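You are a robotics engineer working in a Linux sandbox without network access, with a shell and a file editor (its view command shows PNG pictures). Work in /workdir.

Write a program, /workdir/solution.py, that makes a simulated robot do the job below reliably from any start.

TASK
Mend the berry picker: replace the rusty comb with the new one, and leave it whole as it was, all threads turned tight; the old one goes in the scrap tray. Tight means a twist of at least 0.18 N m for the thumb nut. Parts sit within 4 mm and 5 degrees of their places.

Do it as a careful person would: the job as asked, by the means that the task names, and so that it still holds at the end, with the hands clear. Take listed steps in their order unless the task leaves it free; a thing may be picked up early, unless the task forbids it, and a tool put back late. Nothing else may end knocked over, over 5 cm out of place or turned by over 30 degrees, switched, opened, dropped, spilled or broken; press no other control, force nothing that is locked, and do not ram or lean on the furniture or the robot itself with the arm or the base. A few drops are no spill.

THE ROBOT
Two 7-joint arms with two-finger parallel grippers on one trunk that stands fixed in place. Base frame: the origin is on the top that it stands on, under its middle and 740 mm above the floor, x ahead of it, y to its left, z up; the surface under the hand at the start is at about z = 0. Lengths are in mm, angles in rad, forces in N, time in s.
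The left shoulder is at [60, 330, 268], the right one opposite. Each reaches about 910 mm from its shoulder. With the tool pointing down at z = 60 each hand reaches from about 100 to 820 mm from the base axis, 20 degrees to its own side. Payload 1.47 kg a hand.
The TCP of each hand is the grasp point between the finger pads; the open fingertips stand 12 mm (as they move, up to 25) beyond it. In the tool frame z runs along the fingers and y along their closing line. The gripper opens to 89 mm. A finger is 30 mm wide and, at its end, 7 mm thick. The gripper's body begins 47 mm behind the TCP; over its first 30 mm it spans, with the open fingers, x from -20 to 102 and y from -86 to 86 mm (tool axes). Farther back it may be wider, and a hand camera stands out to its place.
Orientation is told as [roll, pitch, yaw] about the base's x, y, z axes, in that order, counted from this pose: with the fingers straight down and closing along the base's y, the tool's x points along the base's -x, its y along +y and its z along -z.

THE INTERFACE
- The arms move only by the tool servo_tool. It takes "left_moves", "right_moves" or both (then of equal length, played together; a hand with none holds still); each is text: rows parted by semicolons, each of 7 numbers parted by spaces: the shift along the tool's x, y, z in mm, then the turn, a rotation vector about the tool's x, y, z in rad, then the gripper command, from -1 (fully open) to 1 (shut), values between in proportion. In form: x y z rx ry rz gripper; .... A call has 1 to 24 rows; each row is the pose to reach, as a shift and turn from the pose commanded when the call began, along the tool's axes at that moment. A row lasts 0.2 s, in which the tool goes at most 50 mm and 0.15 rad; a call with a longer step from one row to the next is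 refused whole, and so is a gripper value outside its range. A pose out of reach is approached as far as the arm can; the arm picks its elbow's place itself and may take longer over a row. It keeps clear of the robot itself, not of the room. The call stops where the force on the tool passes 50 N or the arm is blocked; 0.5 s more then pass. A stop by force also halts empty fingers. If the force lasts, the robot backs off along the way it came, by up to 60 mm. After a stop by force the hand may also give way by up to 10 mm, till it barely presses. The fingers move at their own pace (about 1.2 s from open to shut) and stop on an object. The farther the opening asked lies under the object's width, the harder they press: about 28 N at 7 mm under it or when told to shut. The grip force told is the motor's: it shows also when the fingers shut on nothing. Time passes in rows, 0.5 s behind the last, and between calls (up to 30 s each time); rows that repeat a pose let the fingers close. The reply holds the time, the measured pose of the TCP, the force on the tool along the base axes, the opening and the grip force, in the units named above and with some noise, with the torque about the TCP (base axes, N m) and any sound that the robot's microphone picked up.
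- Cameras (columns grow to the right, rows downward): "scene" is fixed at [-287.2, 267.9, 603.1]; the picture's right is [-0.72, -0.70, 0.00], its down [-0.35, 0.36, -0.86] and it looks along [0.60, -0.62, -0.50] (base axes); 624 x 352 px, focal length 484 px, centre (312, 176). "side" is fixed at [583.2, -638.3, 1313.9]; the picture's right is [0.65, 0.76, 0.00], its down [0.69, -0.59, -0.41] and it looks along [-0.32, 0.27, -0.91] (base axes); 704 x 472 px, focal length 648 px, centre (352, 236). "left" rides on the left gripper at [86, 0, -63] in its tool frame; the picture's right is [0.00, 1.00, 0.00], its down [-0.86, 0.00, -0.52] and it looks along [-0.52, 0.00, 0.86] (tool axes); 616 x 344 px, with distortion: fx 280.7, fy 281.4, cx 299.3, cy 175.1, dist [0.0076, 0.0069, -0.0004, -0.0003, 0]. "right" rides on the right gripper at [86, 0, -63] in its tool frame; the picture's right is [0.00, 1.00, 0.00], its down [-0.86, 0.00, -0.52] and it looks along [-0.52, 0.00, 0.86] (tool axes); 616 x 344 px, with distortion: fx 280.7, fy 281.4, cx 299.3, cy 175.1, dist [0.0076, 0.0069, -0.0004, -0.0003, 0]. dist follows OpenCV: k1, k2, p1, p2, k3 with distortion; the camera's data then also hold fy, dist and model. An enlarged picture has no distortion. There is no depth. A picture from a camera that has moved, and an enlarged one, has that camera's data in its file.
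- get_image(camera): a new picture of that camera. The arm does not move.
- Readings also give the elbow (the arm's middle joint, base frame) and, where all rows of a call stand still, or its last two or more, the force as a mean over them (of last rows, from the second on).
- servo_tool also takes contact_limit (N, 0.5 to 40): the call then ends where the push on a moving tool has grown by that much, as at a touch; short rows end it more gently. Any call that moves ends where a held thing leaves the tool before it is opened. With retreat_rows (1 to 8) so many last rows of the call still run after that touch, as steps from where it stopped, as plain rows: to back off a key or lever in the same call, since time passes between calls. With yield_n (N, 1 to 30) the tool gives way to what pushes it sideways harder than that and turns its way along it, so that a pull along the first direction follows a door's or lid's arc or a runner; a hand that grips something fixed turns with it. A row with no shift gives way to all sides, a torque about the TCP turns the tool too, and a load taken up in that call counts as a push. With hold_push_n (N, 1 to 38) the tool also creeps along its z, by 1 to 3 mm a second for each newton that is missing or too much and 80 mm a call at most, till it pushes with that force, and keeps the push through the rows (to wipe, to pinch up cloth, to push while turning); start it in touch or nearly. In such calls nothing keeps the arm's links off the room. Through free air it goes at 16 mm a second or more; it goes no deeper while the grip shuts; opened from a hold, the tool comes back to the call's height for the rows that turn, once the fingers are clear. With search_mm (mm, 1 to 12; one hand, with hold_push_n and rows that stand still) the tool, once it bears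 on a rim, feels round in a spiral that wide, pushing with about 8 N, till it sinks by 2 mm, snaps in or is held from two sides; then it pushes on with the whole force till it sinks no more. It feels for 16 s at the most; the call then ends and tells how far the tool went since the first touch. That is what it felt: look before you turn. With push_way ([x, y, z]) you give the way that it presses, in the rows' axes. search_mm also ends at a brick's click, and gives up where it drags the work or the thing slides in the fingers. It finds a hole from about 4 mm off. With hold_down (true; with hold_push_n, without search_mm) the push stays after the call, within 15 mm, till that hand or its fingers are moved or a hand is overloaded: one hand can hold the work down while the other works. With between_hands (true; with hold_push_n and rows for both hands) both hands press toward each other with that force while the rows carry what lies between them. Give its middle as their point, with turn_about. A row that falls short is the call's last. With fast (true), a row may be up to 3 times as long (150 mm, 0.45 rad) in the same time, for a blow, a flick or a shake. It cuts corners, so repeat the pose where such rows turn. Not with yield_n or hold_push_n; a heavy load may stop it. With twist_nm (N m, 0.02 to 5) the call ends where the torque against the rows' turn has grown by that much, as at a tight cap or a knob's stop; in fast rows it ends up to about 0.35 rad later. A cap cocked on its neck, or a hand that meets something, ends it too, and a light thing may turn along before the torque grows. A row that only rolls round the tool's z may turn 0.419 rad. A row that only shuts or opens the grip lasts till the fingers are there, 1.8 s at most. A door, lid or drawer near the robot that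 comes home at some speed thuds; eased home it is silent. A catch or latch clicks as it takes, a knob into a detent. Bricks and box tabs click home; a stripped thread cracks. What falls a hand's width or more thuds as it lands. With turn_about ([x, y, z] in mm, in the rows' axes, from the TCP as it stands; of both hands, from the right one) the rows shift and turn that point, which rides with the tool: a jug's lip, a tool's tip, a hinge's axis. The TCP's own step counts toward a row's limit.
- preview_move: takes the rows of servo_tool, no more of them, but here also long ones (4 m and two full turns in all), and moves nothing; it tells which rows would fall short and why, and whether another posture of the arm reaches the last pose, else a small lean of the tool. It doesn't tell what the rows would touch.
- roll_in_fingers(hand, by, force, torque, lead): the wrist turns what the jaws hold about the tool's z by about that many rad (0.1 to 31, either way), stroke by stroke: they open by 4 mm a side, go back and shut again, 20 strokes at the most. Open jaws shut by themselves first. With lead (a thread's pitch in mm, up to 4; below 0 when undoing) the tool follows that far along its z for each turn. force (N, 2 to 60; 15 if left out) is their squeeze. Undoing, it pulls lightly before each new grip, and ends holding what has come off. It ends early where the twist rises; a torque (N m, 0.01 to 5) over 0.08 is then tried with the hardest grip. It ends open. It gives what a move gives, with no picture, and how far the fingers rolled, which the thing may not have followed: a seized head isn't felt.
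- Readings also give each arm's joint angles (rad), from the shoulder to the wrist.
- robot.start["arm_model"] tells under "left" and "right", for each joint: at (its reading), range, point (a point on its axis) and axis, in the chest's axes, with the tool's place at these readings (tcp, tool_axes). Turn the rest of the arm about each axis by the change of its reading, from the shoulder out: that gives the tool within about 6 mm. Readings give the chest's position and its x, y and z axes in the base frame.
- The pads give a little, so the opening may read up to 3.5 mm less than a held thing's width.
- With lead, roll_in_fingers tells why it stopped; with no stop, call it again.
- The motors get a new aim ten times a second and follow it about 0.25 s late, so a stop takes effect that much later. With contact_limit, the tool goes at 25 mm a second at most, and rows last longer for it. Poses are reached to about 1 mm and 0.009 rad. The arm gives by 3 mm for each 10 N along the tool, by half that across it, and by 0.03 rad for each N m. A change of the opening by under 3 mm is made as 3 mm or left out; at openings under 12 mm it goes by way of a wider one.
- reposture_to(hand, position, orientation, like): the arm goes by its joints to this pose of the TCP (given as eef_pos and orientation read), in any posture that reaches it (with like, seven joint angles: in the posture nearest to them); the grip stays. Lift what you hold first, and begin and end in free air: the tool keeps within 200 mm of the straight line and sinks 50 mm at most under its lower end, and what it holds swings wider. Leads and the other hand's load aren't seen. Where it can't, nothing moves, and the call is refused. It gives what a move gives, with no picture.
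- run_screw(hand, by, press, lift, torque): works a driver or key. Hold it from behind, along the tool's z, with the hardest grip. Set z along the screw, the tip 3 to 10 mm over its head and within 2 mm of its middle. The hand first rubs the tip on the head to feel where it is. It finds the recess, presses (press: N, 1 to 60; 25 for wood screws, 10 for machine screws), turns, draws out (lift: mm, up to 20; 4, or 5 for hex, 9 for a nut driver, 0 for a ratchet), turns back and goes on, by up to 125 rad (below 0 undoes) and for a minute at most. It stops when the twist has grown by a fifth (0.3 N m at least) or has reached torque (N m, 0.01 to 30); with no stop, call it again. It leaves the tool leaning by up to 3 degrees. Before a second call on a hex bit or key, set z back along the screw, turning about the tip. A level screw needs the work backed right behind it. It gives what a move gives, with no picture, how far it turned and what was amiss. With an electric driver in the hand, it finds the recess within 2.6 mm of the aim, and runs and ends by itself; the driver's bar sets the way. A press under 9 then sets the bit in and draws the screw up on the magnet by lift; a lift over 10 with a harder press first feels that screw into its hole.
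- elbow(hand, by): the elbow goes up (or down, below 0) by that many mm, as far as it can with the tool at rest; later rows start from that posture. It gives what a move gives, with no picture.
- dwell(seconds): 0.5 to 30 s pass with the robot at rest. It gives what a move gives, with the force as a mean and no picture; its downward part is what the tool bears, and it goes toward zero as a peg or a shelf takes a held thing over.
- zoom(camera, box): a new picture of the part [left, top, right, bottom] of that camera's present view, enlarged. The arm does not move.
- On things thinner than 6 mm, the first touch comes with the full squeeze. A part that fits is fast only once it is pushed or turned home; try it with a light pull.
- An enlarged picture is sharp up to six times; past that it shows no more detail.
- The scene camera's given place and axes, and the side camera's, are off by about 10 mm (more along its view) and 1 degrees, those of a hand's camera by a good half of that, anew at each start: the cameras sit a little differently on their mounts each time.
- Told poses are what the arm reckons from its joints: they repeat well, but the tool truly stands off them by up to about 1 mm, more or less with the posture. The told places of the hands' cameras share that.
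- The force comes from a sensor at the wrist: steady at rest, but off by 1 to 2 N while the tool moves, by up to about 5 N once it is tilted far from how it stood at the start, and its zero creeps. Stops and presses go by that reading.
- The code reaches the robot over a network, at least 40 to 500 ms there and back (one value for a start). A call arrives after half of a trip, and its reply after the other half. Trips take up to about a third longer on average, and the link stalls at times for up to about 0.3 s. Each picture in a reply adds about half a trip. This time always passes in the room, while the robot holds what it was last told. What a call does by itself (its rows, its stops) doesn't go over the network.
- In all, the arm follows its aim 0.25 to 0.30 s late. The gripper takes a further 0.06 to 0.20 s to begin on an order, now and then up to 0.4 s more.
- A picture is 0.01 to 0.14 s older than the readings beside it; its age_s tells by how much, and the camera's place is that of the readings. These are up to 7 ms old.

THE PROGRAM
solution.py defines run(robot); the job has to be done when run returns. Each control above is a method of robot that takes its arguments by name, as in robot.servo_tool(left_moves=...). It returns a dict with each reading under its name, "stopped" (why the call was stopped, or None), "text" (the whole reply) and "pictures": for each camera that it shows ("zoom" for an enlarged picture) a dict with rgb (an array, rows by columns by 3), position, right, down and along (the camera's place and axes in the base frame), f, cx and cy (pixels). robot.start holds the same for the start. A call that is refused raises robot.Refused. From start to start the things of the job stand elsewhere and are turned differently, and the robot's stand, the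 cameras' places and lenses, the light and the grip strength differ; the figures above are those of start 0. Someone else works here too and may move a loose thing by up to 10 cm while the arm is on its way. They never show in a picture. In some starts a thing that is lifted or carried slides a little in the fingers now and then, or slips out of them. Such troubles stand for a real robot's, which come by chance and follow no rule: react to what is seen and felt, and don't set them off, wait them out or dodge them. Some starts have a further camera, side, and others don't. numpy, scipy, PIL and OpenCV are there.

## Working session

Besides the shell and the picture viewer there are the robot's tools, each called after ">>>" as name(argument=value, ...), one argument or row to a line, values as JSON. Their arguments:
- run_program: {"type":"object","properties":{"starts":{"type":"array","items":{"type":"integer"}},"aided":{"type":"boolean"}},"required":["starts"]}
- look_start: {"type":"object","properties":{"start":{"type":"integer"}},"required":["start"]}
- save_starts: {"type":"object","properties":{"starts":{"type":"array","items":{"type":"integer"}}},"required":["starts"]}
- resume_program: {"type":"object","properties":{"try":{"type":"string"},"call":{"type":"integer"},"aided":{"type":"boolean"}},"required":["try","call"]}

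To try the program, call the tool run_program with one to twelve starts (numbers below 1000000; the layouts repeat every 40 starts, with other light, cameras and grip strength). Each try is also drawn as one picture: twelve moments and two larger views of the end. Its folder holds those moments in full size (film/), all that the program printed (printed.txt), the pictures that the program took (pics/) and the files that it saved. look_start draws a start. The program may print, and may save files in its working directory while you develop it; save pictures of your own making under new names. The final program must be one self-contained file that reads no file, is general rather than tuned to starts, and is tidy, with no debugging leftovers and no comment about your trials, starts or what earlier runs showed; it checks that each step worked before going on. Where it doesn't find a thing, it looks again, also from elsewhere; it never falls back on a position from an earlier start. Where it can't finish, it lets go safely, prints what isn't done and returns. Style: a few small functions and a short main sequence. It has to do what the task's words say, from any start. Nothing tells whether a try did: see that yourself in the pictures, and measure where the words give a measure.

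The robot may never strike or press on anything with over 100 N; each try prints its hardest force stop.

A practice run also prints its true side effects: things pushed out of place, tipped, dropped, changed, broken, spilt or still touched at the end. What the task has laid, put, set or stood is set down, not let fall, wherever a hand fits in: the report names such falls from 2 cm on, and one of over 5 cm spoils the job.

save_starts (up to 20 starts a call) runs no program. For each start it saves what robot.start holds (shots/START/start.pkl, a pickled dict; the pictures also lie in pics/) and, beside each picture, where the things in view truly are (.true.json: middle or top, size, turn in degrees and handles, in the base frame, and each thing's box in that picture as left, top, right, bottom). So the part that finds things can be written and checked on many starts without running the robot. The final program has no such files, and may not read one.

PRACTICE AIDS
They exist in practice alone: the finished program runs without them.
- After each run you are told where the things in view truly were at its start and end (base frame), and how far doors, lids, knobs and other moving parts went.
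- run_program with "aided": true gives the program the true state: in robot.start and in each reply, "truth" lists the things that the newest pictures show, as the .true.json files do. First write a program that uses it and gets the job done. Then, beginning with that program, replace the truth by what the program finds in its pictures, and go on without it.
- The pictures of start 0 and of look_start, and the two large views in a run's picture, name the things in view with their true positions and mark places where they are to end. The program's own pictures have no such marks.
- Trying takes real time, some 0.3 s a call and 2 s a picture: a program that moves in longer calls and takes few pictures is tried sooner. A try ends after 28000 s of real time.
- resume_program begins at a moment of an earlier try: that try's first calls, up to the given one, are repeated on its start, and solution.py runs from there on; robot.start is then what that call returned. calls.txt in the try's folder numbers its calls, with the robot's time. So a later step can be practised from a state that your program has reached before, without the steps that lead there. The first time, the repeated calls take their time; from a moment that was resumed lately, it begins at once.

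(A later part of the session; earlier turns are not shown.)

>>> run_program(
  starts=[8,22,27,6,34,21,17,35,14,9,33,13],
  aided=true,
)

```text
start 8: the program ran to its end; ended at 56 s after 41 calls; force stops 0; side effects: none; picture: runs/017_start8/film.png
truly, at the start (base frame, mm): new comb middle [218.0, -264.0, 7.0], turned 166.0 degrees; picker hood middle [215.0, -100.0, 51.0], turned -90.0 degrees; picker handle middle [217.0, -100.0, 106.0], turned -90.0 degrees; thumb nut middle [170.0, -54.0, 92.0], turned -90.0 degrees; thumb nut middle [170.0, -146.0, 92.0], turned -90.0 degrees; rusty comb middle [128.0, -100.0, 19.0], turned -90.0 degrees; scrap tray top [95.0, -514.0, 4.0], turned -123.0 degrees; picker leaflet middle [445.0, -312.0, 133.0], turned -82.0 degrees; berry punnet middle [570.0, -700.0, 35.0], turned -90.0 degrees; picker sole middle [215.0, -100.0, 49.0], turned -90.0 degrees; scrap tray middle [95.0, -514.0, 11.0], turned -123.0 degrees; berry punnet middle [570.0, 200.0, 35.0], turned -90.0 degrees
truly, at the end (base frame, mm): new comb middle [218.0, -264.0, 7.0], turned 166.0 degrees; picker hood middle [215.0, -100.0, 51.0], turned -90.0 degrees; picker handle middle [217.0, -100.0, 106.0], turned -90.0 degrees; thumb nut middle [170.0, -54.0, 92.0], turned -90.0 degrees; thumb nut middle [170.0, -146.0, 92.0], turned -90.0 degrees; rusty comb middle [128.0, -100.0, 19.0], turned -90.0 degrees; scrap tray top [95.0, -514.0, 4.0], turned -123.0 degrees; picker sole middle [215.0, -100.0, 49.0], turned -90.0 degrees; picker leaflet middle [445.0, -312.0, 133.0], turned -82.0 degrees; scrap tray middle [95.0, -514.0, 11.0], turned -123.0 degrees
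9  1.855  1.112]
left swing 12.3 [349.5 200.3 400.1] [ 0.417 -0.508  0.003  2.021  0.     1.627  0.421]
survey0 16.2 err [ 0.9 -0.7  0.5] [ 0.9 -0.7  0.5] [-0.002 -0.002  0.003] [ 0.22 -0.96 -0.41  2.35 -0.31  1.4  -0.07]
survey1 20.7 err [0.3 0.3 0.7] [0.3 0.3 0.5] [-0.003 -0.     0.003] [ 0.41 -0.73  0.2   2.29 -0.03  1.32  0.58]
survey2 24.4 err [ 0.  -0.1  0.7] [ 0.6  0.6 -0.1] [-0.004 -0.     0.002] [ 0.53  0.2   0.74  1.47 -0.42  1.44  1.3 ]
cal0 27.6 err [ 0.4  0.3 -0.3] [0.7 0.3 0. ] [-0.003 -0.002 -0.004] [ 0.52 -0.14  0.76  2.09  0.11  1.15  1.23]
cal1 30.1 err [-0.2  0.8  0.5] [ 0.2  0.5 -0.1] [-0.003 -0.002 -0.004] [ 0.56 -0.08  0.82  2.25  0.07  0.95  1.33]
cal2 34.8 err [ 0.2  0.9 -0.2] [ 0.3  0.9 -0.2] [-0.003  0.002  0.002] [ 0.63 -0.12  0.66  2.29  0.1   0.94 -0.34]
cal3 37.5 err [ 0.3  1.  -0.1] [0.4 1.  0. ] [-0.003  0.002  0.002] [ 0.63 -0.1   0.67  2.04  0.07  1.18 -0.3 ]
cal4 42.4 err [ 0.2  0.3 -0.1] [-0.   0.3 -0.2] [ 0.    -0.002  0.   ] [ 0.64 -0.05  0.55  2.    0.03  1.19 -1.97]
cal5 45.1 err [-0.1  0.1  0.1] [0.1 0.3 0.3] [ 0.    -0.002  0.   ] [ 0.68 -0.01  0.6   2.21  0.    0.94 -1.87]
pick_wide 46.5 err [0.1 0.3 0.3] [0.1 0.3 0.3] [ 0.    -0.002  0.   ] [ 0.68 -0.01  0.6   2.21  0.    0.94 -1.87]
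SHORT [np.float64(200.9234097967446), np.float64(-276.0172123972936), 200] 1.7992760189792307 [-4.0234098 24.8172124 -0.4      ] time_s: 51.7
left_eef_pos: [196.9, -251.2, 199.6]
left_orientation: [-0.001, -0.001, 1.766]
left_force: [0.2, -0.4, -0.5]
left_ft_torque: [0.05, 0.05, -0.01]
left_width: 88.8
left_finger_force: 0.1
left_joint angles: [0.88, 0.525, 0.6, 1.506, -0.311, 1.21, 0.152]
left_elbow: [155.0, 168.9, 499.9]
left hand out of reach, approached as far as the arm can: row 4 (row 4: the arm would meet the other arm; short by 25.0 mm and 0.035 rad)
right_eef_pos: [314.7, -837.2, 420.1]
right_orientation: [-0.002, -0.003, 1.065]
right_force: [-0.3, 0.0, 0.0]
right_ft_torque: [0.01, -0.04, 0.01]
right_width: 88.8
right_finger_force: 0.2
right_joint angles: [1.703, -0.527, -2.51, 0.833, -0.311, 1.855, 1.112]
right_elbow: [114.8, -508.1, 500.0]
left joints allow a turn about the tool's z of: [0.698, 0.0]
chest position: [-0.0, -0.2, 267.9]
chest axes: [[1.0, -0.0001, 0.0], [0.0001, 1.0, 0.0], [0.0, 0.0, 1.0]]
comb_wide 54.0 err [0. 0. 0.] [ 0.  -0.1 -0.1] [0. 0. 0.] [ 0.88  0.52  0.6   1.51 -0.31  1.2   0.15]
comb_zoom 55.4 err [ 0.  -0.1 -0.1] [ 0.1 -0.1 -0.1] [-0.     0.001  0.001] [ 0.88  0.52  0.6   1.51 -0.31  1.2   0.15]

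start 22: the program ran to its end; ended at 64 s after 40 calls; force stops 0; side effects: none; picture: runs/017_start22/film.png
truly, at the start (base frame, mm): new comb middle [135.0, 76.0, 7.0], turned 95.0 degrees; picker hood middle [265.0, 250.0, 51.0], turned -90.0 degrees; picker handle middle [267.0, 250.0, 106.0], turned -90.0 degrees; thumb nut middle [220.0, 296.0, 92.0], turned -90.0 degrees; thumb nut middle [220.0, 204.0, 92.0], turned -90.0 degrees; rusty comb middle [178.0, 250.0, 19.0], turned -90.0 degrees; scrap tray top [197.0, -170.0, 4.0], turned -86.0 degrees; picker leaflet middle [536.0, 78.0, 133.0], turned -109.0 degrees; picker sole middle [265.0, 250.0, 49.0], turned -90.0 degrees; scrap tray middle [197.0, -170.0, 11.0], turned -86.0 degrees; berry punnet middle [620.0, 550.0, 35.0], turned -90.0 degrees
truly, at the end (base frame, mm): new comb middle [135.0, 76.0, 7.0], turned 95.0 degrees; picker hood middle [265.0, 250.0, 51.0], turned -90.0 degrees; picker handle middle [267.0, 250.0, 106.0], turned -90.0 degrees; thumb nut middle [220.0, 296.0, 92.0], turned -90.0 degrees; thumb nut middle [220.0, 204.0, 92.0], turned -90.0 degrees; rusty comb middle [178.0, 250.0, 19.0], turned -90.0 degrees; scrap tray top [197.0, -170.0, 4.0], turned -86.0 degrees; scrap tray middle [197.0, -170.0, 11.0], turned -86.0 degrees; picker sole middle [265.0, 250.0, 49.0], turned -90.0 degrees
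left swing 6.3 [315.3 837.  419.6] [ 1.7   -0.527 -2.501  0.836 -0.316  1.855  1.108]
right swing 11.9 [ 349.7 -200.5  399.8] [ 4.150e-01 -5.060e-01  3.000e-03  2.021e+00  2.000e-03  1.628e+00
  4.220e-01]
survey0 16.2 err [0.7 0.  0.6] [0.7 0.  0.6] [-0.002  0.004  0.003] [ 0.22 -0.96 -0.41  2.35 -0.31  1.41 -0.07]
survey1 21.4 err [ 0.1 -0.3  0.4] [ 0.2 -0.3  0.3] [-0.     0.002  0.001] [ 0.42 -0.73  0.2   2.29 -0.03  1.32  0.59]
survey2 25.9 err [-0.1  0.1  0.5] [ 0.  -0.3  0. ] [-0.002  0.    -0.001] [ 0.55  0.2   0.73  1.46 -0.42  1.44  1.29]
cal0 29.8 err [ 0.4 -1.1  0.2] [ 0.1 -1.3  0.3] [ 0.004 -0.002 -0.002] [ 0.76  0.55  0.75  1.38 -0.37  1.36  1.52]
cal1 32.9 err [-0.2 -1.   0.1] [-0.2 -1.   0.4] [ 0.004 -0.002 -0.002] [ 0.78  0.56  0.73  1.56 -0.4   1.17  1.6 ]
cal2 38.4 err [-0.6 -0.2  0.3] [-0.2 -0.5 -0.1] [ 0.001 -0.003  0.001] [ 0.51  0.66  1.03  1.61 -0.59  1.22  0.09]
cal3 42.0 err [ 0.2 -0.2  0.2] [ 0.  -0.4  0.1] [ 0.    -0.002  0.001] [ 0.68  0.69  1.    1.27 -0.57  1.47  0.04]
cal4 47.4 err [ 0.  -0.5  0.1] [ 0.3 -0.5  0.4] [-0.002  0.002  0.   ] [ 0.54  0.85  1.22  1.18 -0.78  1.59 -1.55]
cal5 50.8 err [-0.2 -0.3  0.6] [ 0.  -0.4  0.2] [-0.002  0.002  0.   ] [ 0.48  0.89  1.22  1.45 -0.84  1.38 -1.41]
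pick_wide 52.6 err [ 0.  -0.4  0.2] [ 0.  -0.4  0.2] [-0.002  0.002  0.   ] [ 0.48  0.89  1.22  1.45 -0.84  1.38 -1.41]
comb_wide 61.0 err [-0.1 -0.3  0.3] [-0.1 -0.3  0.3] [-0.002 -0.004  0.003] [-0.59  0.52  2.18  2.4  -0.48  1.12  0.4 ]
comb_zoom 62.9 err [-0.1 -0.3  0.3] [-0.1 -0.3  0.3] [-0.002 -0.004  0.003] [-0.59  0.52  2.18  2.4  -0.48  1.12  0.4 ]

start 27: the program ran to its end; ended at 47 s after 40 calls; force stops 0; side effects: none; picture: runs/017_start27/film.png
truly, at the start (base frame, mm): new comb middle [238.0, -298.0, 7.0], turned -160.0 degrees; picker hood middle [215.0, -100.0, 51.0], turned -90.0 degrees; picker handle middle [217.0, -100.0, 106.0], turned -90.0 degrees; thumb nut middle [170.0, -54.0, 92.0], turned -90.0 degrees; thumb nut middle [170.0, -146.0, 92.0], turned -90.0 degrees; rusty comb middle [128.0, -100.0, 19.0], turned -90.0 degrees; scrap tray top [219.0, -503.0, 4.0], turned -95.0 degrees; picker leaflet middle [468.0, -319.0, 133.0], turned -101.0 degrees; scrap tray middle [219.0, -503.0, 11.0], turned -95.0 degrees; picker sole middle [215.0, -100.0, 49.0], turned -90.0 degrees; berry punnet middle [570.0, -700.0, 35.0], turned -90.0 degrees
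truly, at the end (base frame, mm): new comb middle [238.0, -298.0, 7.0], turned -160.0 degrees; picker hood middle [215.0, -100.0, 51.0], turned -90.0 degrees; picker handle middle [217.0, -100.0, 106.0], turned -90.0 degrees; thumb nut middle [170.0, -54.0, 92.0], turned -90.0 degrees; thumb nut middle [170.0, -146.0, 92.0], turned -90.0 degrees; rusty comb middle [128.0, -100.0, 19.0], turned -90.0 degrees; scrap tray top [219.0, -503.0, 4.0], turned -95.0 degrees; picker leaflet middle [468.0, -319.0, 133.0], turned -101.0 degrees; scrap tray middle [219.0, -503.0, 11.0], turned -95.0 degrees; picker sole middle [215.0, -100.0, 49.0], turned -90.0 degrees
right swing 6.0 [ 314.9 -837.   419.8] [ 1.698 -0.524 -2.499  0.843 -0.319  1.85   1.112]
left swing 10.8 [349.6 200.1 399.7] [ 0.426 -0.508 -0.003  2.023  0.     1.625  0.421]
survey0 13.6 err [-0.5  0.6 -0.7] [-0.3  0.1 -0.7] [ 0.003 -0.002  0.   ] [ 0.22 -0.96 -0.41  2.35 -0.32  1.4  -0.06]
survey1 17.1 err [-0.1 -0.1  0. ] [-0.1 -0.1 -0.1] [ 0.004 -0.002 -0.   ] [ 0.42 -0.73  0.2   2.29 -0.04  1.32  0.59]
survey2 20.4 err [-0.5 -0.4  0.3] [-0.2  0.2 -0.1] [-0.     0.     0.002] [ 0.54  0.2   0.73  1.46 -0.42  1.44  1.3 ]
cal0 23.2 err [ 0.4  0.2 -0.5] [ 0.6 -0.1 -0.3] [-0.002  0.001  0.002] [ 0.53 -0.14  0.75  2.09  0.1   1.16  1.24]
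cal1 25.3 err [-0.7 -0.2  0. ] [-0.4 -0.1  0.1] [-0.002  0.001  0.002] [ 0.56 -0.07  0.82  2.24  0.07  0.95  1.34]
cal2 29.6 err [ 0.   0.1 -0.4] [ 0.   0.  -0.3] [ 0.002  0.003 -0.002] [ 0.63 -0.12  0.66  2.29  0.09  0.95 -0.34]
cal3 31.8 err [ 0.2  0.3 -0.2] [ 0.1  0.4 -0.4] [ 0.002  0.003 -0.002] [ 0.63 -0.09  0.67  2.03  0.06  1.19 -0.3 ]
cal4 36.1 err [ 0.6 -0.2  0.1] [-0.1 -0.2  0.2] [-0.     0.003  0.005] [ 0.63 -0.05  0.55  2.    0.03  1.19 -1.97]
cal5 38.5 err [-0.2  0.   0.5] [-0.4  0.   0.2] [-0.     0.003  0.005] [ 0.68 -0.01  0.6   2.21  0.01  0.94 -1.86]
pick_wide 39.6 err [-0.4  0.   0.2] [-0.4  0.   0.2] [-0.     0.003  0.005] [ 0.68 -0.    0.6   2.21  0.01  0.94 -1.86]
comb_wide 45.7 err [-0.   0.  -0.5] [-0.1  0.2  0.3] [ 0.002  0.001 -0.003] [ 1.01  0.8   0.52  1.03 -0.37  1.39  0.16]
comb_zoom 46.8 err [-0.1  0.2  0.3] [-0.   0.2  0.3] [ 0.002  0.001 -0.003] [ 1.01  0.8   0.52  1.03 -0.37  1.39  0.16]

start 6: the program ran to its end; ended at 52 s after 40 calls; force stops 0; side effects: none; picture: runs/017_start6/film.png
truly, at the start (base frame, mm): new comb middle [389.0, 100.0, 7.0], turned -81.0 degrees; picker hood middle [265.0, 250.0, 51.0], turned -90.0 degrees; picker handle middle [267.0, 250.0, 106.0], turned -90.0 degrees; thumb nut middle [220.0, 296.0, 92.0], turned -90.0 degrees; thumb nut middle [220.0, 204.0, 92.0], turned -90.0 degrees; rusty comb middle [178.0, 250.0, 19.0], turned -90.0 degrees; scrap tray top [212.0, -120.0, 4.0], turned -105.0 degrees; picker leaflet middle [608.0, 179.0, 133.0], turned -93.0 degrees; scrap tray middle [212.0, -120.0, 11.0], turned -105.0 degrees; picker sole middle [265.0, 250.0, 49.0], turned -90.0 degrees; berry punnet middle [620.0, 550.0, 35.0], turned -90.0 degrees
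truly, at the end (base frame, mm): new comb middle [389.0, 100.0, 7.0], turned -81.0 degrees; picker hood middle [265.0, 250.0, 51.0], turned -90.0 degrees; picker handle middle [267.0, 250.0, 106.0], turned -90.0 degrees; thumb nut middle [220.0, 296.0, 92.0], turned -90.0 degrees; thumb nut middle [220.0, 204.0, 92.0], turned -90.0 degrees; rusty comb middle [178.0, 250.0, 19.0], turned -90.0 degrees; scrap tray top [212.0, -120.0, 4.0], turned -105.0 degrees; picker leaflet middle [608.0, 179.0, 133.0], turned -93.0 degrees; picker sole middle [265.0, 250.0, 49.0], turned -90.0 degrees; scrap tray middle [212.0, -120.0, 11.0], turned -105.0 degrees
left swing 6.0 [315.6 836.7 420.6] [ 1.705 -0.525 -2.51   0.836 -0.312  1.854  1.11 ]
right swing 11.0 [ 349.6 -200.2  399.5] [ 4.120e-01 -5.080e-01  9.000e-03  2.023e+00  2.000e-03  1.625e+00
  4.190e-01]
survey0 14.7 err [1.  0.  0.7] [0.9 0.  0.8] [0.002 0.003 0.004] [ 0.22 -0.95 -0.41  2.34 -0.31  1.41 -0.08]
survey1 19.1 err [ 0.1 -0.1  0.7] [ 0.2 -0.1  0.6] [-0.002  0.003  0.001] [ 0.41 -0.73  0.2   2.29 -0.03  1.32  0.58]
survey2 22.7 err [ 0.7 -0.2  0.2] [ 0.8 -0.6 -0.2] [-0.     0.003  0.002] [ 0.54  0.2   0.73  1.46 -0.42  1.44  1.29]
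cal0 25.7 err [0.1 0.  1.2] [-0.4 -0.6  0.2] [-0.001 -0.004 -0.002] [ 0.77  0.56  0.75  1.37 -0.38  1.37  1.52]
cal1 28.1 err [ 0.6 -0.3  0.6] [ 0.3 -0.7 -0.1] [-0.001 -0.004 -0.002] [ 0.79  0.57  0.73  1.55 -0.4   1.18  1.6 ]
cal2 32.7 err [ 0.3 -0.6  0.5] [ 0.5 -0.6  0.5] [ 0.005  0.002 -0.003] [ 0.52  0.64  1.01  1.61 -0.57  1.21  0.08]
cal3 35.1 err [ 0.2 -1.4 -1. ] [-0.2 -1.   0.3] [-0.    -0.    -0.004] [ 0.67  0.7   1.01  1.27 -0.57  1.48  0.05]
cal4 39.7 err [ 0.  -0.5  0.1] [ 0.1 -0.7  0.1] [-0.    -0.     0.002] [ 0.54  0.84  1.21  1.19 -0.77  1.58 -1.55]
cal5 42.5 err [-0.1 -0.8  0. ] [ 0.  -0.8  0.2] [ 0.002 -0.     0.   ] [ 0.48  0.88  1.21  1.46 -0.83  1.37 -1.42]
pick_wide 43.8 err [ 0.  -0.8  0.2] [ 0.  -0.8  0.2] [ 0.002 -0.     0.   ] [ 0.48  0.88  1.21  1.46 -0.83  1.37 -1.42]
comb_wide 50.2 err [-0.5 -0.8  0.4] [-0.1 -1.  -0.1] [-0.    -0.     0.001] [ 0.05  0.41  0.95  1.78 -0.37  1.14  0.25]
comb_zoom 51.5 err [-0.1 -1.  -0.1] [-0.1 -1.  -0.1] [-0.    -0.     0.001] [ 0.05  0.41  0.95  1.78 -0.37  1.14  0.25]

start 34: the program ran to its end; ended at 61 s after 41 calls; force stops 0; side effects: none; picture: runs/017_start34/film.png
truly, at the start (base frame, mm): new comb middle [217.0, -300.0, 7.0], turned 51.0 degrees; picker hood middle [215.0, -100.0, 51.0], turned -90.0 degrees; picker handle middle [217.0, -100.0, 106.0], turned -90.0 degrees; thumb nut middle [170.0, -54.0, 92.0], turned -90.0 degrees; thumb nut middle [170.0, -146.0, 92.0], turned -90.0 degrees; rusty comb middle [128.0, -100.0, 19.0], turned -90.0 degrees; scrap tray top [158.0, -496.0, 4.0], turned -77.0 degrees; picker leaflet middle [510.0, -278.0, 133.0], turned -77.0 degrees; picker sole middle [215.0, -100.0, 49.0], turned -90.0 degrees; scrap tray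 middle [158.0, -496.0, 11.0], turned -77.0 degrees; berry punnet middle [570.0, -700.0, 35.0], turned -90.0 degrees; berry punnet middle [570.0, 200.0, 35.0], turned -90.0 degrees
truly, at the end (base frame, mm): new comb middle [217.0, -300.0, 7.0], turned 51.0 degrees; picker hood middle [215.0, -100.0, 51.0], turned -90.0 degrees; picker handle middle [217.0, -100.0, 106.0], turned -90.0 degrees; thumb nut middle [170.0, -54.0, 92.0], turned -90.0 degrees; thumb nut middle [170.0, -146.0, 92.0], turned -90.0 degrees; rusty comb middle [128.0, -100.0, 19.0], turned -90.0 degrees; scrap tray top [158.0, -496.0, 4.0], turned -77.0 degrees; picker sole middle [215.0, -100.0, 49.0], turned -90.0 degrees; scrap tray middle [158.0, -496.0, 11.0], turned -77.0 degrees; picker leaflet middle [510.0, -278.0, 133.0], turned -77.0 degrees
0.838 -0.314  1.852  1.108]
left swing 12.3 [350.  200.3 399.9] [ 0.415 -0.506  0.005  2.021  0.     1.627  0.417]
survey0 16.4 err [ 0.  -0.3 -0.1] [ 0.1 -0.3 -0.1] [-0.003 -0.     0.003] [ 0.22 -0.96 -0.41  2.35 -0.31  1.4  -0.06]
survey1 21.1 err [0.4 1.  0.1] [0.5 1.  0. ] [-0.003 -0.     0.003] [ 0.41 -0.73  0.2   2.29 -0.03  1.31  0.58]
survey2 25.2 err [0.1 0.5 0.4] [ 0.1  0.8 -0.4] [-0.003 -0.     0.003] [ 0.53  0.2   0.74  1.47 -0.42  1.44  1.3 ]
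cal0 29.4 err [ 0.1 -0.7  1. ] [ 0.1 -0.6  0.8] [-0.002  0.    -0.002] [ 0.53 -0.14  0.76  2.08  0.1   1.16  1.23]
cal1 32.4 err [-0.3 -0.3  0.4] [ 0.  -0.3  0.6] [-0.002  0.    -0.002] [ 0.56 -0.08  0.82  2.24  0.07  0.95  1.33]
cal2 37.3 err [ 0.7 -0.5 -0.1] [ 0.6 -0.7  0. ] [-0.     0.003  0.001] [ 0.62 -0.11  0.67  2.28  0.09  0.95 -0.33]
cal3 40.1 err [ 0.9 -0.1  0.1] [ 0.8 -0.2  0. ] [-0.     0.003  0.001] [ 0.62 -0.09  0.67  2.03  0.06  1.19 -0.3 ]
cal4 45.9 err [-0.   0.  -0.4] [-0.  -0.2 -0.1] [-0.002  0.004  0.002] [ 0.63 -0.05  0.55  2.    0.03  1.18 -1.97]
cal5 48.9 err [0.1 0.  0. ] [ 0.   0.1 -0.1] [-0.002  0.004  0.002] [ 0.67 -0.01  0.6   2.21  0.01  0.94 -1.87]
pick_wide 50.6 err [ 0.   0.1 -0.1] [ 0.   0.1 -0.1] [-0.002  0.004  0.002] [ 0.67 -0.01  0.6   2.21  0.01  0.94 -1.87]
SHORT [np.float64(177.93236570652607), np.float64(-243.86798007277648), 200] 1.7734788842447635 [-0.83236571  7.36798007 -0.8       ] time_s: 55.9
left_eef_pos: [177.1, -236.5, 199.2]
left_orientation: [0.0, 0.002, 1.764]
left_force: [-0.4, 1.0, -0.3]
left_ft_torque: [-0.16, -0.05, 0.0]
left_width: 88.8
left_finger_force: 0.1
left_joint angles: [0.855, 0.457, 0.632, 1.613, -0.286, 1.166, 0.173]
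left_elbow: [147.0, 183.1, 512.1]
left hand out of reach, approached as far as the arm can: row 4 (row 4: the arm would meet the other arm; short by 8.0 mm and 0.017 rad)
right_eef_pos: [314.9, -837.1, 419.8]
right_orientation: [-0.004, 0.0, 1.07]
right_force: [0.0, 0.2, -0.1]
right_ft_torque: [-0.05, 0.01, -0.01]
right_width: 88.8
right_finger_force: 0.1
right_joint angles: [1.695, -0.522, -2.499, 0.845, -0.314, 1.848, 1.11]
right_elbow: [113.9, -507.2, 500.8]
left joints allow a turn about the tool's z of: [0.349, 0.0]
chest position: [0.1, 0.1, 267.9]
chest axes: [[1.0, 0.0, 0.0], [0.0, 1.0, 0.0], [0.0, 0.0, 1.0]]
comb_wide 58.4 err [0. 0. 0.] [ 0.  -0.1  0. ] [0. 0. 0.] [ 0.85  0.45  0.63  1.62 -0.29  1.16  0.17]
comb_zoom 60.0 err [ 0.  -0.1  0. ] [ 0.  -0.1  0. ] [0. 0. 0.] [ 0.85  0.45  0.63  1.62 -0.29  1.16  0.17]

start 21: the program ran to its end; ended at 54 s after 40 calls; force stops 0; side effects: none; picture: runs/017_start21/film.png
truly, at the start (base frame, mm): new comb middle [130.0, 91.0, 7.0], turned 73.0 degrees; picker hood middle [265.0, 250.0, 51.0], turned -90.0 degrees; picker handle middle [267.0, 250.0, 106.0], turned -90.0 degrees; thumb nut middle [220.0, 296.0, 92.0], turned -90.0 degrees; thumb nut middle [220.0, 204.0, 92.0], turned -90.0 degrees; rusty comb middle [178.0, 250.0, 19.0], turned -90.0 degrees; scrap tray top [354.0, -180.0, 4.0], turned -93.0 degrees; picker leaflet middle [553.0, 171.0, 133.0], turned -89.0 degrees; picker sole middle [265.0, 250.0, 49.0], turned -90.0 degrees; scrap tray middle [354.0, -180.0, 11.0], turned -93.0 degrees; berry punnet middle [620.0, 550.0, 35.0], turned -90.0 degrees
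truly, at the end (base frame, mm): new comb middle [130.0, 91.0, 7.0], turned 73.0 degrees; picker hood middle [265.0, 250.0, 51.0], turned -90.0 degrees; picker handle middle [267.0, 250.0, 106.0], turned -90.0 degrees; thumb nut middle [220.0, 296.0, 92.0], turned -90.0 degrees; thumb nut middle [220.0, 204.0, 92.0], turned -90.0 degrees; rusty comb middle [178.0, 250.0, 19.0], turned -90.0 degrees; scrap tray top [354.0, -180.0, 4.0], turned -93.0 degrees; picker sole middle [265.0, 250.0, 49.0], turned -90.0 degrees; scrap tray middle [354.0, -180.0, 11.0], turned -93.0 degrees
left swing 7.9 [315.4 836.9 420.1] [ 1.703 -0.532 -2.498  0.827 -0.325  1.862  1.11 ]
right swing 13.3 [ 350.5 -200.   399.7] [ 0.414 -0.503  0.007  2.018  0.     1.628  0.421]
survey0 17.1 err [0.2 0.  0. ] [0.2 0.1 0. ] [ 0.    -0.002  0.004] [ 0.22 -0.96 -0.41  2.35 -0.31  1.4  -0.07]
survey1 21.3 err [ 0.  -0.6  0.7] [ 0.  -0.6  0.5] [ 0.    -0.002  0.004] [ 0.41 -0.73  0.2   2.29 -0.03  1.32  0.58]
survey2 24.9 err [ 0.  -0.2  0.1] [ 0.3 -0.7  0. ] [ 0.  0. -0.] [ 0.53  0.2   0.74  1.46 -0.42  1.44  1.29]
cal0 27.8 err [ 0.2 -0.6 -0.8] [ 0.2 -0.7 -0.3] [ 0.002 -0.003  0.004] [ 0.76  0.55  0.76  1.37 -0.38  1.36  1.52]
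cal1 30.9 err [0.1 0.6 0.9] [0.2 0.5 0.7] [ 0.002 -0.003  0.004] [ 0.78  0.57  0.74  1.55 -0.41  1.18  1.6 ]
cal2 35.5 err [-0.1  0.6  0.5] [0.  0.6 0.7] [ 0.003 -0.001 -0.   ] [ 0.52  0.65  1.02  1.6  -0.58  1.22  0.08]
cal3 37.7 err [ 0.  -0.4 -0.3] [-0.5 -0.2  0.3] [-0.    -0.002 -0.   ] [ 0.68  0.68  0.98  1.26 -0.56  1.47  0.04]
cal4 42.2 err [0.1 0.3 0.5] [0.4 0.3 0.3] [0.002 0.004 0.002] [ 0.54  0.85  1.21  1.18 -0.78  1.58 -1.56]
cal5 44.6 err [-0.2  0.6  0.4] [-0.1  0.5  0.6] [0.    0.001 0.   ] [ 0.48  0.89  1.22  1.45 -0.84  1.38 -1.41]
pick_wide 45.9 err [-0.1  0.5  0.6] [-0.1  0.5  0.6] [0.    0.001 0.   ] [ 0.48  0.89  1.22  1.45 -0.84  1.38 -1.41]
comb_wide 52.2 err [-0.6  0.3 -0.1] [0.4 0.2 0.7] [-0.003  0.     0.003] [-0.48  0.4   2.07  2.3  -0.4   1.08  0.32]
comb_zoom 53.4 err [0.4 0.2 0.7] [0.4 0.1 0.6] [-0.003  0.     0.003] [-0.48  0.4   2.07  2.3  -0.4   1.08  0.32]

start 17: the program ran to its end; ended at 50 s after 40 calls; force stops 0; side effects: none; picture: runs/017_start17/film.png
truly, at the start (base frame, mm): new comb middle [195.0, -277.0, 7.0], turned -20.0 degrees; picker hood middle [215.0, -100.0, 51.0], turned -90.0 degrees; picker handle middle [217.0, -100.0, 106.0], turned -90.0 degrees; thumb nut middle [170.0, -54.0, 92.0], turned -90.0 degrees; thumb nut middle [170.0, -146.0, 92.0], turned -90.0 degrees; rusty comb middle [128.0, -100.0, 19.0], turned -90.0 degrees; scrap tray top [152.0, -534.0, 4.0], turned -59.0 degrees; picker leaflet middle [512.0, -239.0, 133.0], turned -93.0 degrees; picker sole middle [215.0, -100.0, 49.0], turned -90.0 degrees; scrap tray middle [152.0, -534.0, 11.0], turned -59.0 degrees; berry punnet middle [570.0, 200.0, 35.0], turned -90.0 degrees
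truly, at the end (base frame, mm): new comb middle [195.0, -277.0, 7.0], turned -20.0 degrees; picker hood middle [215.0, -100.0, 51.0], turned -90.0 degrees; picker handle middle [217.0, -100.0, 106.0], turned -90.0 degrees; thumb nut middle [170.0, -54.0, 92.0], turned -90.0 degrees; thumb nut middle [170.0, -146.0, 92.0], turned -90.0 degrees; rusty comb middle [128.0, -100.0, 19.0], turned -90.0 degrees; scrap tray top [152.0, -534.0, 4.0], turned -59.0 degrees; picker sole middle [215.0, -100.0, 49.0], turned -90.0 degrees; picker leaflet middle [512.0, -239.0, 133.0], turned -93.0 degrees; scrap tray middle [152.0, -534.0, 11.0], turned -59.0 degrees
right swing 6.8 [ 314.9 -837.4  420. ] [ 1.7   -0.531 -2.501  0.831 -0.318  1.857  1.112]
left swing 11.8 [350.2 200.1 400.1] [ 4.190e-01 -5.040e-01  2.000e-03  2.018e+00  0.000e+00  1.628e+00
  4.210e-01]
survey0 15.4 err [ 0.5 -0.4 -0.3] [ 0.6 -0.5 -0.4] [-0.     0.     0.002] [ 0.22 -0.96 -0.41  2.35 -0.32  1.4  -0.06]
survey1 19.5 err [0.3 0.4 0.3] [0.4 0.4 0.3] [-0.002 -0.     0.001] [ 0.42 -0.73  0.2   2.29 -0.03  1.32  0.58]
survey2 22.8 err [0.7 0.1 0.4] [0.6 0.8 0.3] [-0.002 -0.     0.001] [ 0.54  0.2   0.73  1.47 -0.42  1.44  1.29]
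cal0 26.3 err [-0.   0.1 -0.1] [ 0.1  0.2 -0.1] [ 0.002 -0.    -0.   ] [ 0.53 -0.14  0.75  2.09  0.1   1.16  1.24]
cal1 28.4 err [-0.3 -0.5 -0.1] [-0.1 -0.3  0. ] [0.002 0.    0.001] [ 0.56 -0.07  0.82  2.24  0.06  0.95  1.34]
cal2 32.7 err [ 0.2 -0.3  0.2] [ 0.2 -0.3  0.2] [0.    0.    0.002] [ 0.63 -0.12  0.67  2.29  0.09  0.95 -0.33]
cal3 34.8 err [-0.1  0.2 -0.3] [-0.2  0.  -0.3] [0.    0.    0.002] [ 0.63 -0.09  0.67  2.03  0.06  1.18 -0.29]
cal4 39.1 err [ 0.6 -0.6 -0.2] [ 0.4 -0.7 -0.2] [ 0.     0.004 -0.002] [ 0.63 -0.05  0.55  1.99  0.03  1.19 -1.97]
cal5 41.5 err [-0.3 -0.8 -0.1] [-0.2 -0.4  0. ] [ 0.     0.004 -0.002] [ 0.68 -0.    0.6   2.2   0.01  0.94 -1.87]
pick_wide 42.6 err [-0.2 -0.4  0. ] [-0.1 -0.4  0. ] [ 0.     0.004 -0.002] [ 0.68 -0.    0.6   2.2   0.01  0.94 -1.87]
comb_wide 48.9 err [-0.3  0.5  1.3] [-0.2  0.6  0.9] [-0.002  0.001 -0.002] [ 0.78  0.37  0.63  1.72 -0.23  1.13  0.16]
comb_zoom 50.0 err [-0.2  0.6  0.9] [-0.2  0.6  1. ] [-0.002  0.001 -0.002] [ 0.78  0.37  0.63  1.72 -0.23  1.13  0.16]

start 35: the program ran to its end; ended at 57 s after 40 calls; force stops 0; side effects: none; picture: runs/017_start35/film.png
truly, at the start (base frame, mm): new comb middle [181.0, 65.0, 7.0], turned 99.0 degrees; picker hood middle [265.0, 250.0, 51.0], turned -90.0 degrees; picker handle middle [267.0, 250.0, 106.0], turned -90.0 degrees; thumb nut middle [220.0, 296.0, 92.0], turned -90.0 degrees; thumb nut middle [220.0, 204.0, 92.0], turned -90.0 degrees; rusty comb middle [178.0, 250.0, 19.0], turned -90.0 degrees; scrap tray top [262.0, -174.0, 4.0], turned -101.0 degrees; picker leaflet middle [519.0, 108.0, 133.0], turned -100.0 degrees; picker sole middle [265.0, 250.0, 49.0], turned -90.0 degrees; scrap tray middle [262.0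, -174.0, 11.0], turned -101.0 degrees
truly, at the end (base frame, mm): new comb middle [181.0, 65.0, 7.0], turned 99.0 degrees; picker hood middle [265.0, 250.0, 51.0], turned -90.0 degrees; picker handle middle [267.0, 250.0, 106.0], turned -90.0 degrees; thumb nut middle [220.0, 296.0, 92.0], turned -90.0 degrees; thumb nut middle [220.0, 204.0, 92.0], turned -90.0 degrees; rusty comb middle [178.0, 250.0, 19.0], turned -90.0 degrees; scrap tray top [262.0, -174.0, 4.0], turned -101.0 degrees; scrap tray middle [262.0, -174.0, 11.0], turned -101.0 degrees; picker sole middle [265.0, 250.0, 49.0], turned -90.0 degrees; picker leaflet middle [519.0, 108.0, 133.0], turned -100.0 degrees
left swing 8.9 [315.1 836.7 420.3] [ 1.698 -0.517 -2.508  0.85  -0.311  1.845  1.108]
right swing 14.2 [ 350.1 -199.9  400.2] [ 0.389 -0.506  0.023  2.018  0.01   1.627  0.412]
survey0 17.4 err [-0.5 -0.1 -0.4] [-0.1  0.4 -0.4] [-0.002 -0.     0.003] [ 0.2  -0.96 -0.4   2.35 -0.3   1.4  -0.08]
survey1 21.4 err [-0.1  1.   0. ] [0.  0.3 0.2] [-0.002 -0.     0.003] [ 0.39 -0.73  0.22  2.29 -0.02  1.32  0.57]
survey2 25.3 err [ 0.6 -0.5 -0.3] [ 0.1 -0.3 -0.2] [-0.002 -0.002  0.003] [ 0.52  0.21  0.76  1.46 -0.44  1.45  1.3 ]
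cal0 28.5 err [0.2 0.2 0.2] [ 0.  -0.2 -0.2] [-0.002  0.    -0.   ] [ 0.76  0.56  0.77  1.36 -0.39  1.37  1.53]
cal1 31.2 err [0.8 0.1 0.7] [ 0.5 -0.2  0.1] [-0.002 -0.     0.   ] [ 0.77  0.58  0.75  1.55 -0.42  1.18  1.6 ]
cal2 36.1 err [-0.1  0.3  0.2] [-0.3  0.3  0.5] [ 0.002 -0.    -0.002] [ 0.51  0.66  1.03  1.6  -0.6   1.22  0.09]
cal3 38.8 err [ 0.2 -0.3 -0.4] [ 0.  -0.3 -0.2] [ 0.002 -0.    -0.002] [ 0.66  0.7   1.02  1.26 -0.59  1.48  0.05]
cal4 43.7 err [-0.5  0.1 -0.5] [-0.5  0.2 -0.3] [ 0.004 -0.    -0.002] [ 0.53  0.85  1.22  1.19 -0.78  1.58 -1.55]
cal5 46.6 err [-0.1  0.6  0.1] [-0.4  0.1  0.1] [ 0.004 -0.    -0.002] [ 0.48  0.9   1.22  1.46 -0.84  1.37 -1.41]
pick_wide 48.1 err [-0.4  0.1  0.1] [-0.4  0.1  0.1] [ 0.004 -0.    -0.002] [ 0.48  0.9   1.22  1.46 -0.84  1.37 -1.41]
comb_wide 55.0 err [-0.4  0.3  0. ] [-0.1  0.1  0. ] [-0.003 -0.003  0.002] [-0.71  0.56  2.19  2.42 -0.5   1.13  0.42]
comb_zoom 56.5 err [-0.1  0.1  0. ] [-0.1  0.1  0. ] [-0.003 -0.003  0.002] [-0.71  0.56  2.19  2.42 -0.5   1.13  0.42]

start 14: the program ran to its end; ended at 55 s after 41 calls; force stops 0; side effects: none; picture: runs/017_start14/film.png
truly, at the start (base frame, mm): new comb middle [257.0, -315.0, 7.0], turned 107.0 degrees; picker hood middle [215.0, -100.0, 51.0], turned -90.0 degrees; picker handle middle [217.0, -100.0, 106.0], turned -90.0 degrees; thumb nut middle [170.0, -54.0, 92.0], turned -90.0 degrees; thumb nut middle [170.0, -146.0, 92.0], turned -90.0 degrees; rusty comb middle [128.0, -100.0, 19.0], turned -90.0 degrees; scrap tray top [236.0, -523.0, 4.0], turned -71.0 degrees; picker leaflet middle [536.0, -194.0, 133.0], turned -93.0 degrees; picker sole middle [215.0, -100.0, 49.0], turned -90.0 degrees; scrap tray middle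 [236.0, -523.0, 11.0], turned -71.0 degrees; berry punnet middle [570.0, -700.0, 35.0], turned -90.0 degrees
truly, at the end (base frame, mm): new comb middle [257.0, -315.0, 7.0], turned 107.0 degrees; picker hood middle [215.0, -100.0, 51.0], turned -90.0 degrees; picker handle middle [217.0, -100.0, 106.0], turned -90.0 degrees; thumb nut middle [170.0, -54.0, 92.0], turned -90.0 degrees; thumb nut middle [170.0, -146.0, 92.0], turned -90.0 degrees; rusty comb middle [128.0, -100.0, 19.0], turned -90.0 degrees; scrap tray top [236.0, -523.0, 4.0], turned -71.0 degrees; picker sole middle [215.0, -100.0, 49.0], turned -90.0 degrees; scrap tray middle [236.0, -523.0, 11.0], turned -71.0 degrees; picker leaflet middle [536.0, -194.0, 133.0], turned -93.0 degrees
 -0.525 -2.494  0.841 -0.318  1.85   1.11 ]
left swing 12.0 [349.6 200.1 399.4] [ 0.408 -0.508  0.01   2.023  0.003  1.625  0.421]
survey0 15.3 err [ 0.   0.4 -0.6] [ 0.2  0.2 -0.4] [ 0.     0.003 -0.004] [ 0.22 -0.96 -0.41  2.35 -0.31  1.4  -0.08]
survey1 19.3 err [-0.3 -0.5 -0.1] [-0.2 -0.  -0.1] [ 0.002  0.002 -0.003] [ 0.41 -0.73  0.2   2.29 -0.03  1.32  0.58]
survey2 23.2 err [ 0.2 -0.6 -0.2] [-0.1  0.1 -0.7] [ 0.     0.003 -0.002] [ 0.54  0.2   0.73  1.46 -0.42  1.44  1.29]
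cal0 26.4 err [ 0.2  0.1 -0.2] [ 0.4 -0.2 -0.1] [0.002 0.    0.003] [ 0.53 -0.13  0.75  2.08  0.1   1.16  1.24]
cal1 29.0 err [-0.8  0.1  0.5] [-0.6  0.1  0.6] [0.002 0.    0.002] [ 0.56 -0.07  0.82  2.24  0.06  0.96  1.34]
cal2 33.9 err [ 0.  -0.1 -0.2] [ 0.1 -0.2 -0.2] [ 0.    -0.001  0.001] [ 0.63 -0.12  0.66  2.29  0.09  0.95 -0.33]
cal3 36.4 err [ 0.2 -0.1  0. ] [0.4 0.  0.1] [ 0.    -0.001  0.001] [ 0.63 -0.09  0.67  2.03  0.06  1.19 -0.29]
cal4 41.4 err [ 0.6  0.  -0.3] [ 0.4 -0.1 -0.2] [-0.002  0.    -0.002] [ 0.64 -0.05  0.55  2.    0.03  1.18 -1.97]
cal5 44.3 err [-0.3 -0.1 -0.3] [-0.2  0.1  0. ] [-0.004  0.    -0.002] [ 0.68 -0.01  0.6   2.21  0.01  0.94 -1.87]
pick_wide 45.7 err [-0.2  0.1  0. ] [-0.2  0.1 -0.1] [-0.002  0.    -0.002] [ 0.68 -0.01  0.6   2.21  0.01  0.94 -1.87]
SHORT [np.float64(209.4156964048844), np.float64(-298.2398823577142), 200] 1.8042906010398163 [-8.1156964  43.63988236 -0.9       ] time_s: 50.9
left_eef_pos: [201.3, -254.6, 199.1]
left_orientation: [0.002, 0.0, 1.754]
left_force: [-0.3, -0.4, -0.2]
left_ft_torque: [0.05, -0.03, -0.02]
left_width: 88.8
left_finger_force: 0.0
left_joint angles: [0.88, 0.541, 0.597, 1.485, -0.312, 1.213, 0.133]
left_elbow: [157.2, 165.9, 496.9]
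left hand out of reach, approached as far as the arm can: row 4 (row 4: the arm would meet the other arm; short by 4.0 mm and 0.0 rad)
right_eef_pos: [315.0, -837.1, 420.2]
right_orientation: [-0.005, -0.002, 1.072]
right_force: [-0.3, 0.0, 0.1]
right_ft_torque: [0.0, -0.03, 0.01]
right_width: 88.8
right_finger_force: 0.1
right_joint angles: [1.691, -0.525, -2.491, 0.843, -0.319, 1.85, 1.112]
right_elbow: [113.1, -507.8, 500.9]
left joints allow a turn about the tool's z of: [0.698, 0.0]
chest position: [0.1, 0.0, 267.9]
chest axes: [[1.0, 0.0, 0.0], [0.0, 1.0, 0.0], [0.0, 0.0, 1.0]]
comb_wide 53.2 err [0. 0. 0.] [0. 0. 0.] [0. 0. 0.] [ 0.88  0.54  0.6   1.49 -0.31  1.21  0.13]
comb_zoom 54.7 err [0. 0. 0.] [0. 0. 0.] [0. 0. 0.] [ 0.88  0.54  0.6   1.49 -0.31  1.21  0.13]

start 9: the program ran to its end; ended at 51 s after 40 calls; force stops 0; side effects: none; picture: runs/017_start9/film.png
truly, at the start (base frame, mm): new comb middle [121.0, 57.0, 7.0], turned -1.0 degrees; picker hood middle [265.0, 250.0, 51.0], turned -90.0 degrees; picker handle middle [267.0, 250.0, 106.0], turned -90.0 degrees; thumb nut middle [220.0, 296.0, 92.0], turned -90.0 degrees; thumb nut middle [220.0, 204.0, 92.0], turned -90.0 degrees; rusty comb middle [178.0, 250.0, 19.0], turned -90.0 degrees; scrap tray top [274.0, -160.0, 4.0], turned -68.0 degrees; picker leaflet middle [594.0, 75.0, 133.0], turned -86.0 degrees; scrap tray middle [274.0, -160.0, 11.0], turned -68.0 degrees; berry punnet middle [620.0, 550.0, 35.0], turned -90.0 degrees; picker sole middle [265.0, 250.0, 49.0], turned -90.0 degrees
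truly, at the end (base frame, mm): new comb middle [121.0, 57.0, 7.0], turned -1.0 degrees; picker hood middle [265.0, 250.0, 51.0], turned -90.0 degrees; picker handle middle [267.0, 250.0, 106.0], turned -90.0 degrees; thumb nut middle [220.0, 296.0, 92.0], turned -90.0 degrees; thumb nut middle [220.0, 204.0, 92.0], turned -90.0 degrees; rusty comb middle [178.0, 250.0, 19.0], turned -90.0 degrees; scrap tray top [274.0, -160.0, 4.0], turned -68.0 degrees; picker sole middle [265.0, 250.0, 49.0], turned -90.0 degrees; scrap tray middle [274.0, -160.0, 11.0], turned -68.0 degrees
left swing 7.9 [314.7 836.8 420.1] [ 1.696 -0.52  -2.505  0.846 -0.311  1.847  1.114]
right swing 13.1 [ 349.7 -200.4  399.9] [ 4.220e-01 -5.060e-01  0.000e+00  2.019e+00 -2.000e-03  1.627e+00
  4.240e-01]
survey0 16.3 err [-0.4 -0.3 -0.1] [-0.1  0.1 -0.1] [ 0.    -0.004  0.001] [ 0.22 -0.96 -0.41  2.35 -0.32  1.4  -0.07]
survey1 19.8 err [-0.4  0.6 -0.4] [-0.3 -0.2 -0.5] [ 0.    -0.004  0.001] [ 0.4  -0.74  0.21  2.3  -0.02  1.31  0.58]
survey2 23.2 err [ 0.1  0.3 -0.4] [-0.2 -0.4 -0.7] [-0.  0.  0.] [ 0.52  0.21  0.76  1.46 -0.43  1.44  1.3 ]
cal0 26.1 err [ 0.1 -0.2  0.2] [-0.3 -0.1 -0.2] [-0.002 -0.     0.   ] [ 0.76  0.56  0.77  1.36 -0.39  1.37  1.53]
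cal1 28.5 err [-0.1 -0.2 -0.3] [-0.1 -0.1  0.1] [-0.002 -0.     0.   ] [ 0.77  0.58  0.75  1.55 -0.42  1.18  1.6 ]
cal2 33.0 err [-0.4  0.1  0. ] [-0.1  0.1  0. ] [ 0.     0.003 -0.   ] [ 0.51  0.66  1.03  1.6  -0.59  1.22  0.08]
cal3 35.4 err [ 0.1 -0.3 -0.2] [-0.1 -0.4  0. ] [ 0.     0.003 -0.   ] [ 0.68  0.69  1.    1.26 -0.56  1.47  0.04]
cal4 40.0 err [ 0.4 -0.5 -0.5] [-0.3  0.2 -0.2] [ 0.     0.005 -0.005] [ 0.54  0.86  1.23  1.18 -0.78  1.59 -1.54]
cal5 42.5 err [-0.3 -0.4 -0.6] [-0.3 -0.2  0. ] [ 0.002 -0.002  0.004] [ 0.48  0.88  1.2   1.46 -0.82  1.36 -1.42]
pick_wide 43.7 err [-0.3 -0.2  0. ] [-0.3 -0.3  0. ] [ 0.002 -0.002  0.004] [ 0.48  0.88  1.2   1.46 -0.82  1.36 -1.42]
comb_wide 49.9 err [ 0.1  0.  -0.7] [0.  0.1 0. ] [-0.    -0.002  0.003] [-0.56  0.4   2.08  2.31 -0.4   1.07  0.32]
comb_zoom 51.1 err [0.  0.1 0. ] [-0.1  0.1  0. ] [-0.    -0.002  0.003] [-0.56  0.4   2.08  2.31 -0.4   1.07  0.32]

start 33: the program ran to its end; ended at 50 s after 40 calls; force stops 0; side effects: none; picture: runs/017_start33/film.png
truly, at the start (base frame, mm): new comb middle [272.0, -316.0, 7.0], turned 143.0 degrees; picker hood middle [215.0, -100.0, 51.0], turned -90.0 degrees; picker handle middle [217.0, -100.0, 106.0], turned -90.0 degrees; thumb nut middle [170.0, -54.0, 92.0], turned -90.0 degrees; thumb nut middle [170.0, -146.0, 92.0], turned -90.0 degrees; rusty comb middle [128.0, -100.0, 19.0], turned -90.0 degrees; scrap tray top [172.0, -517.0, 4.0], turned -103.0 degrees; picker leaflet middle [509.0, -235.0, 133.0], turned -80.0 degrees; berry punnet middle [570.0, -700.0, 35.0], turned -90.0 degrees; picker sole middle [215.0, -100.0, 49.0], turned -90.0 degrees; scrap tray middle [172.0, -517.0, 11.0], turned -103.0 degrees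; berry punnet middle [570.0, 200.0, 35.0], turned -90.0 degrees
truly, at the end (base frame, mm): new comb middle [272.0, -316.0, 7.0], turned 143.0 degrees; picker hood middle [215.0, -100.0, 51.0], turned -90.0 degrees; picker handle middle [217.0, -100.0, 106.0], turned -90.0 degrees; thumb nut middle [170.0, -54.0, 92.0], turned -90.0 degrees; thumb nut middle [170.0, -146.0, 92.0], turned -90.0 degrees; rusty comb middle [128.0, -100.0, 19.0], turned -90.0 degrees; scrap tray top [172.0, -517.0, 4.0], turned -103.0 degrees; scrap tray middle [172.0, -517.0, 11.0], turned -103.0 degrees; picker sole middle [215.0, -100.0, 49.0], turned -90.0 degrees; picker leaflet middle [509.0, -235.0, 133.0], turned -80.0 degrees
right swing 6.3 [ 314.5 -837.   420. ] [ 1.698 -0.525 -2.501  0.84  -0.316  1.852  1.11 ]
left swing 11.4 [350.3 199.8 400. ] [ 0.415 -0.504  0.005  2.018  0.     1.628  0.419]
survey0 14.4 err [-0.2  0.  -0.2] [ 0.1 -0.4  0. ] [ 0.     0.003 -0.004] [ 0.22 -0.96 -0.41  2.35 -0.31  1.4  -0.08]
survey1 17.9 err [-0.1 -0.7  0.1] [ 0.  -0.2  0. ] [ 0.     0.003 -0.004] [ 0.41 -0.73  0.2   2.29 -0.03  1.32  0.58]
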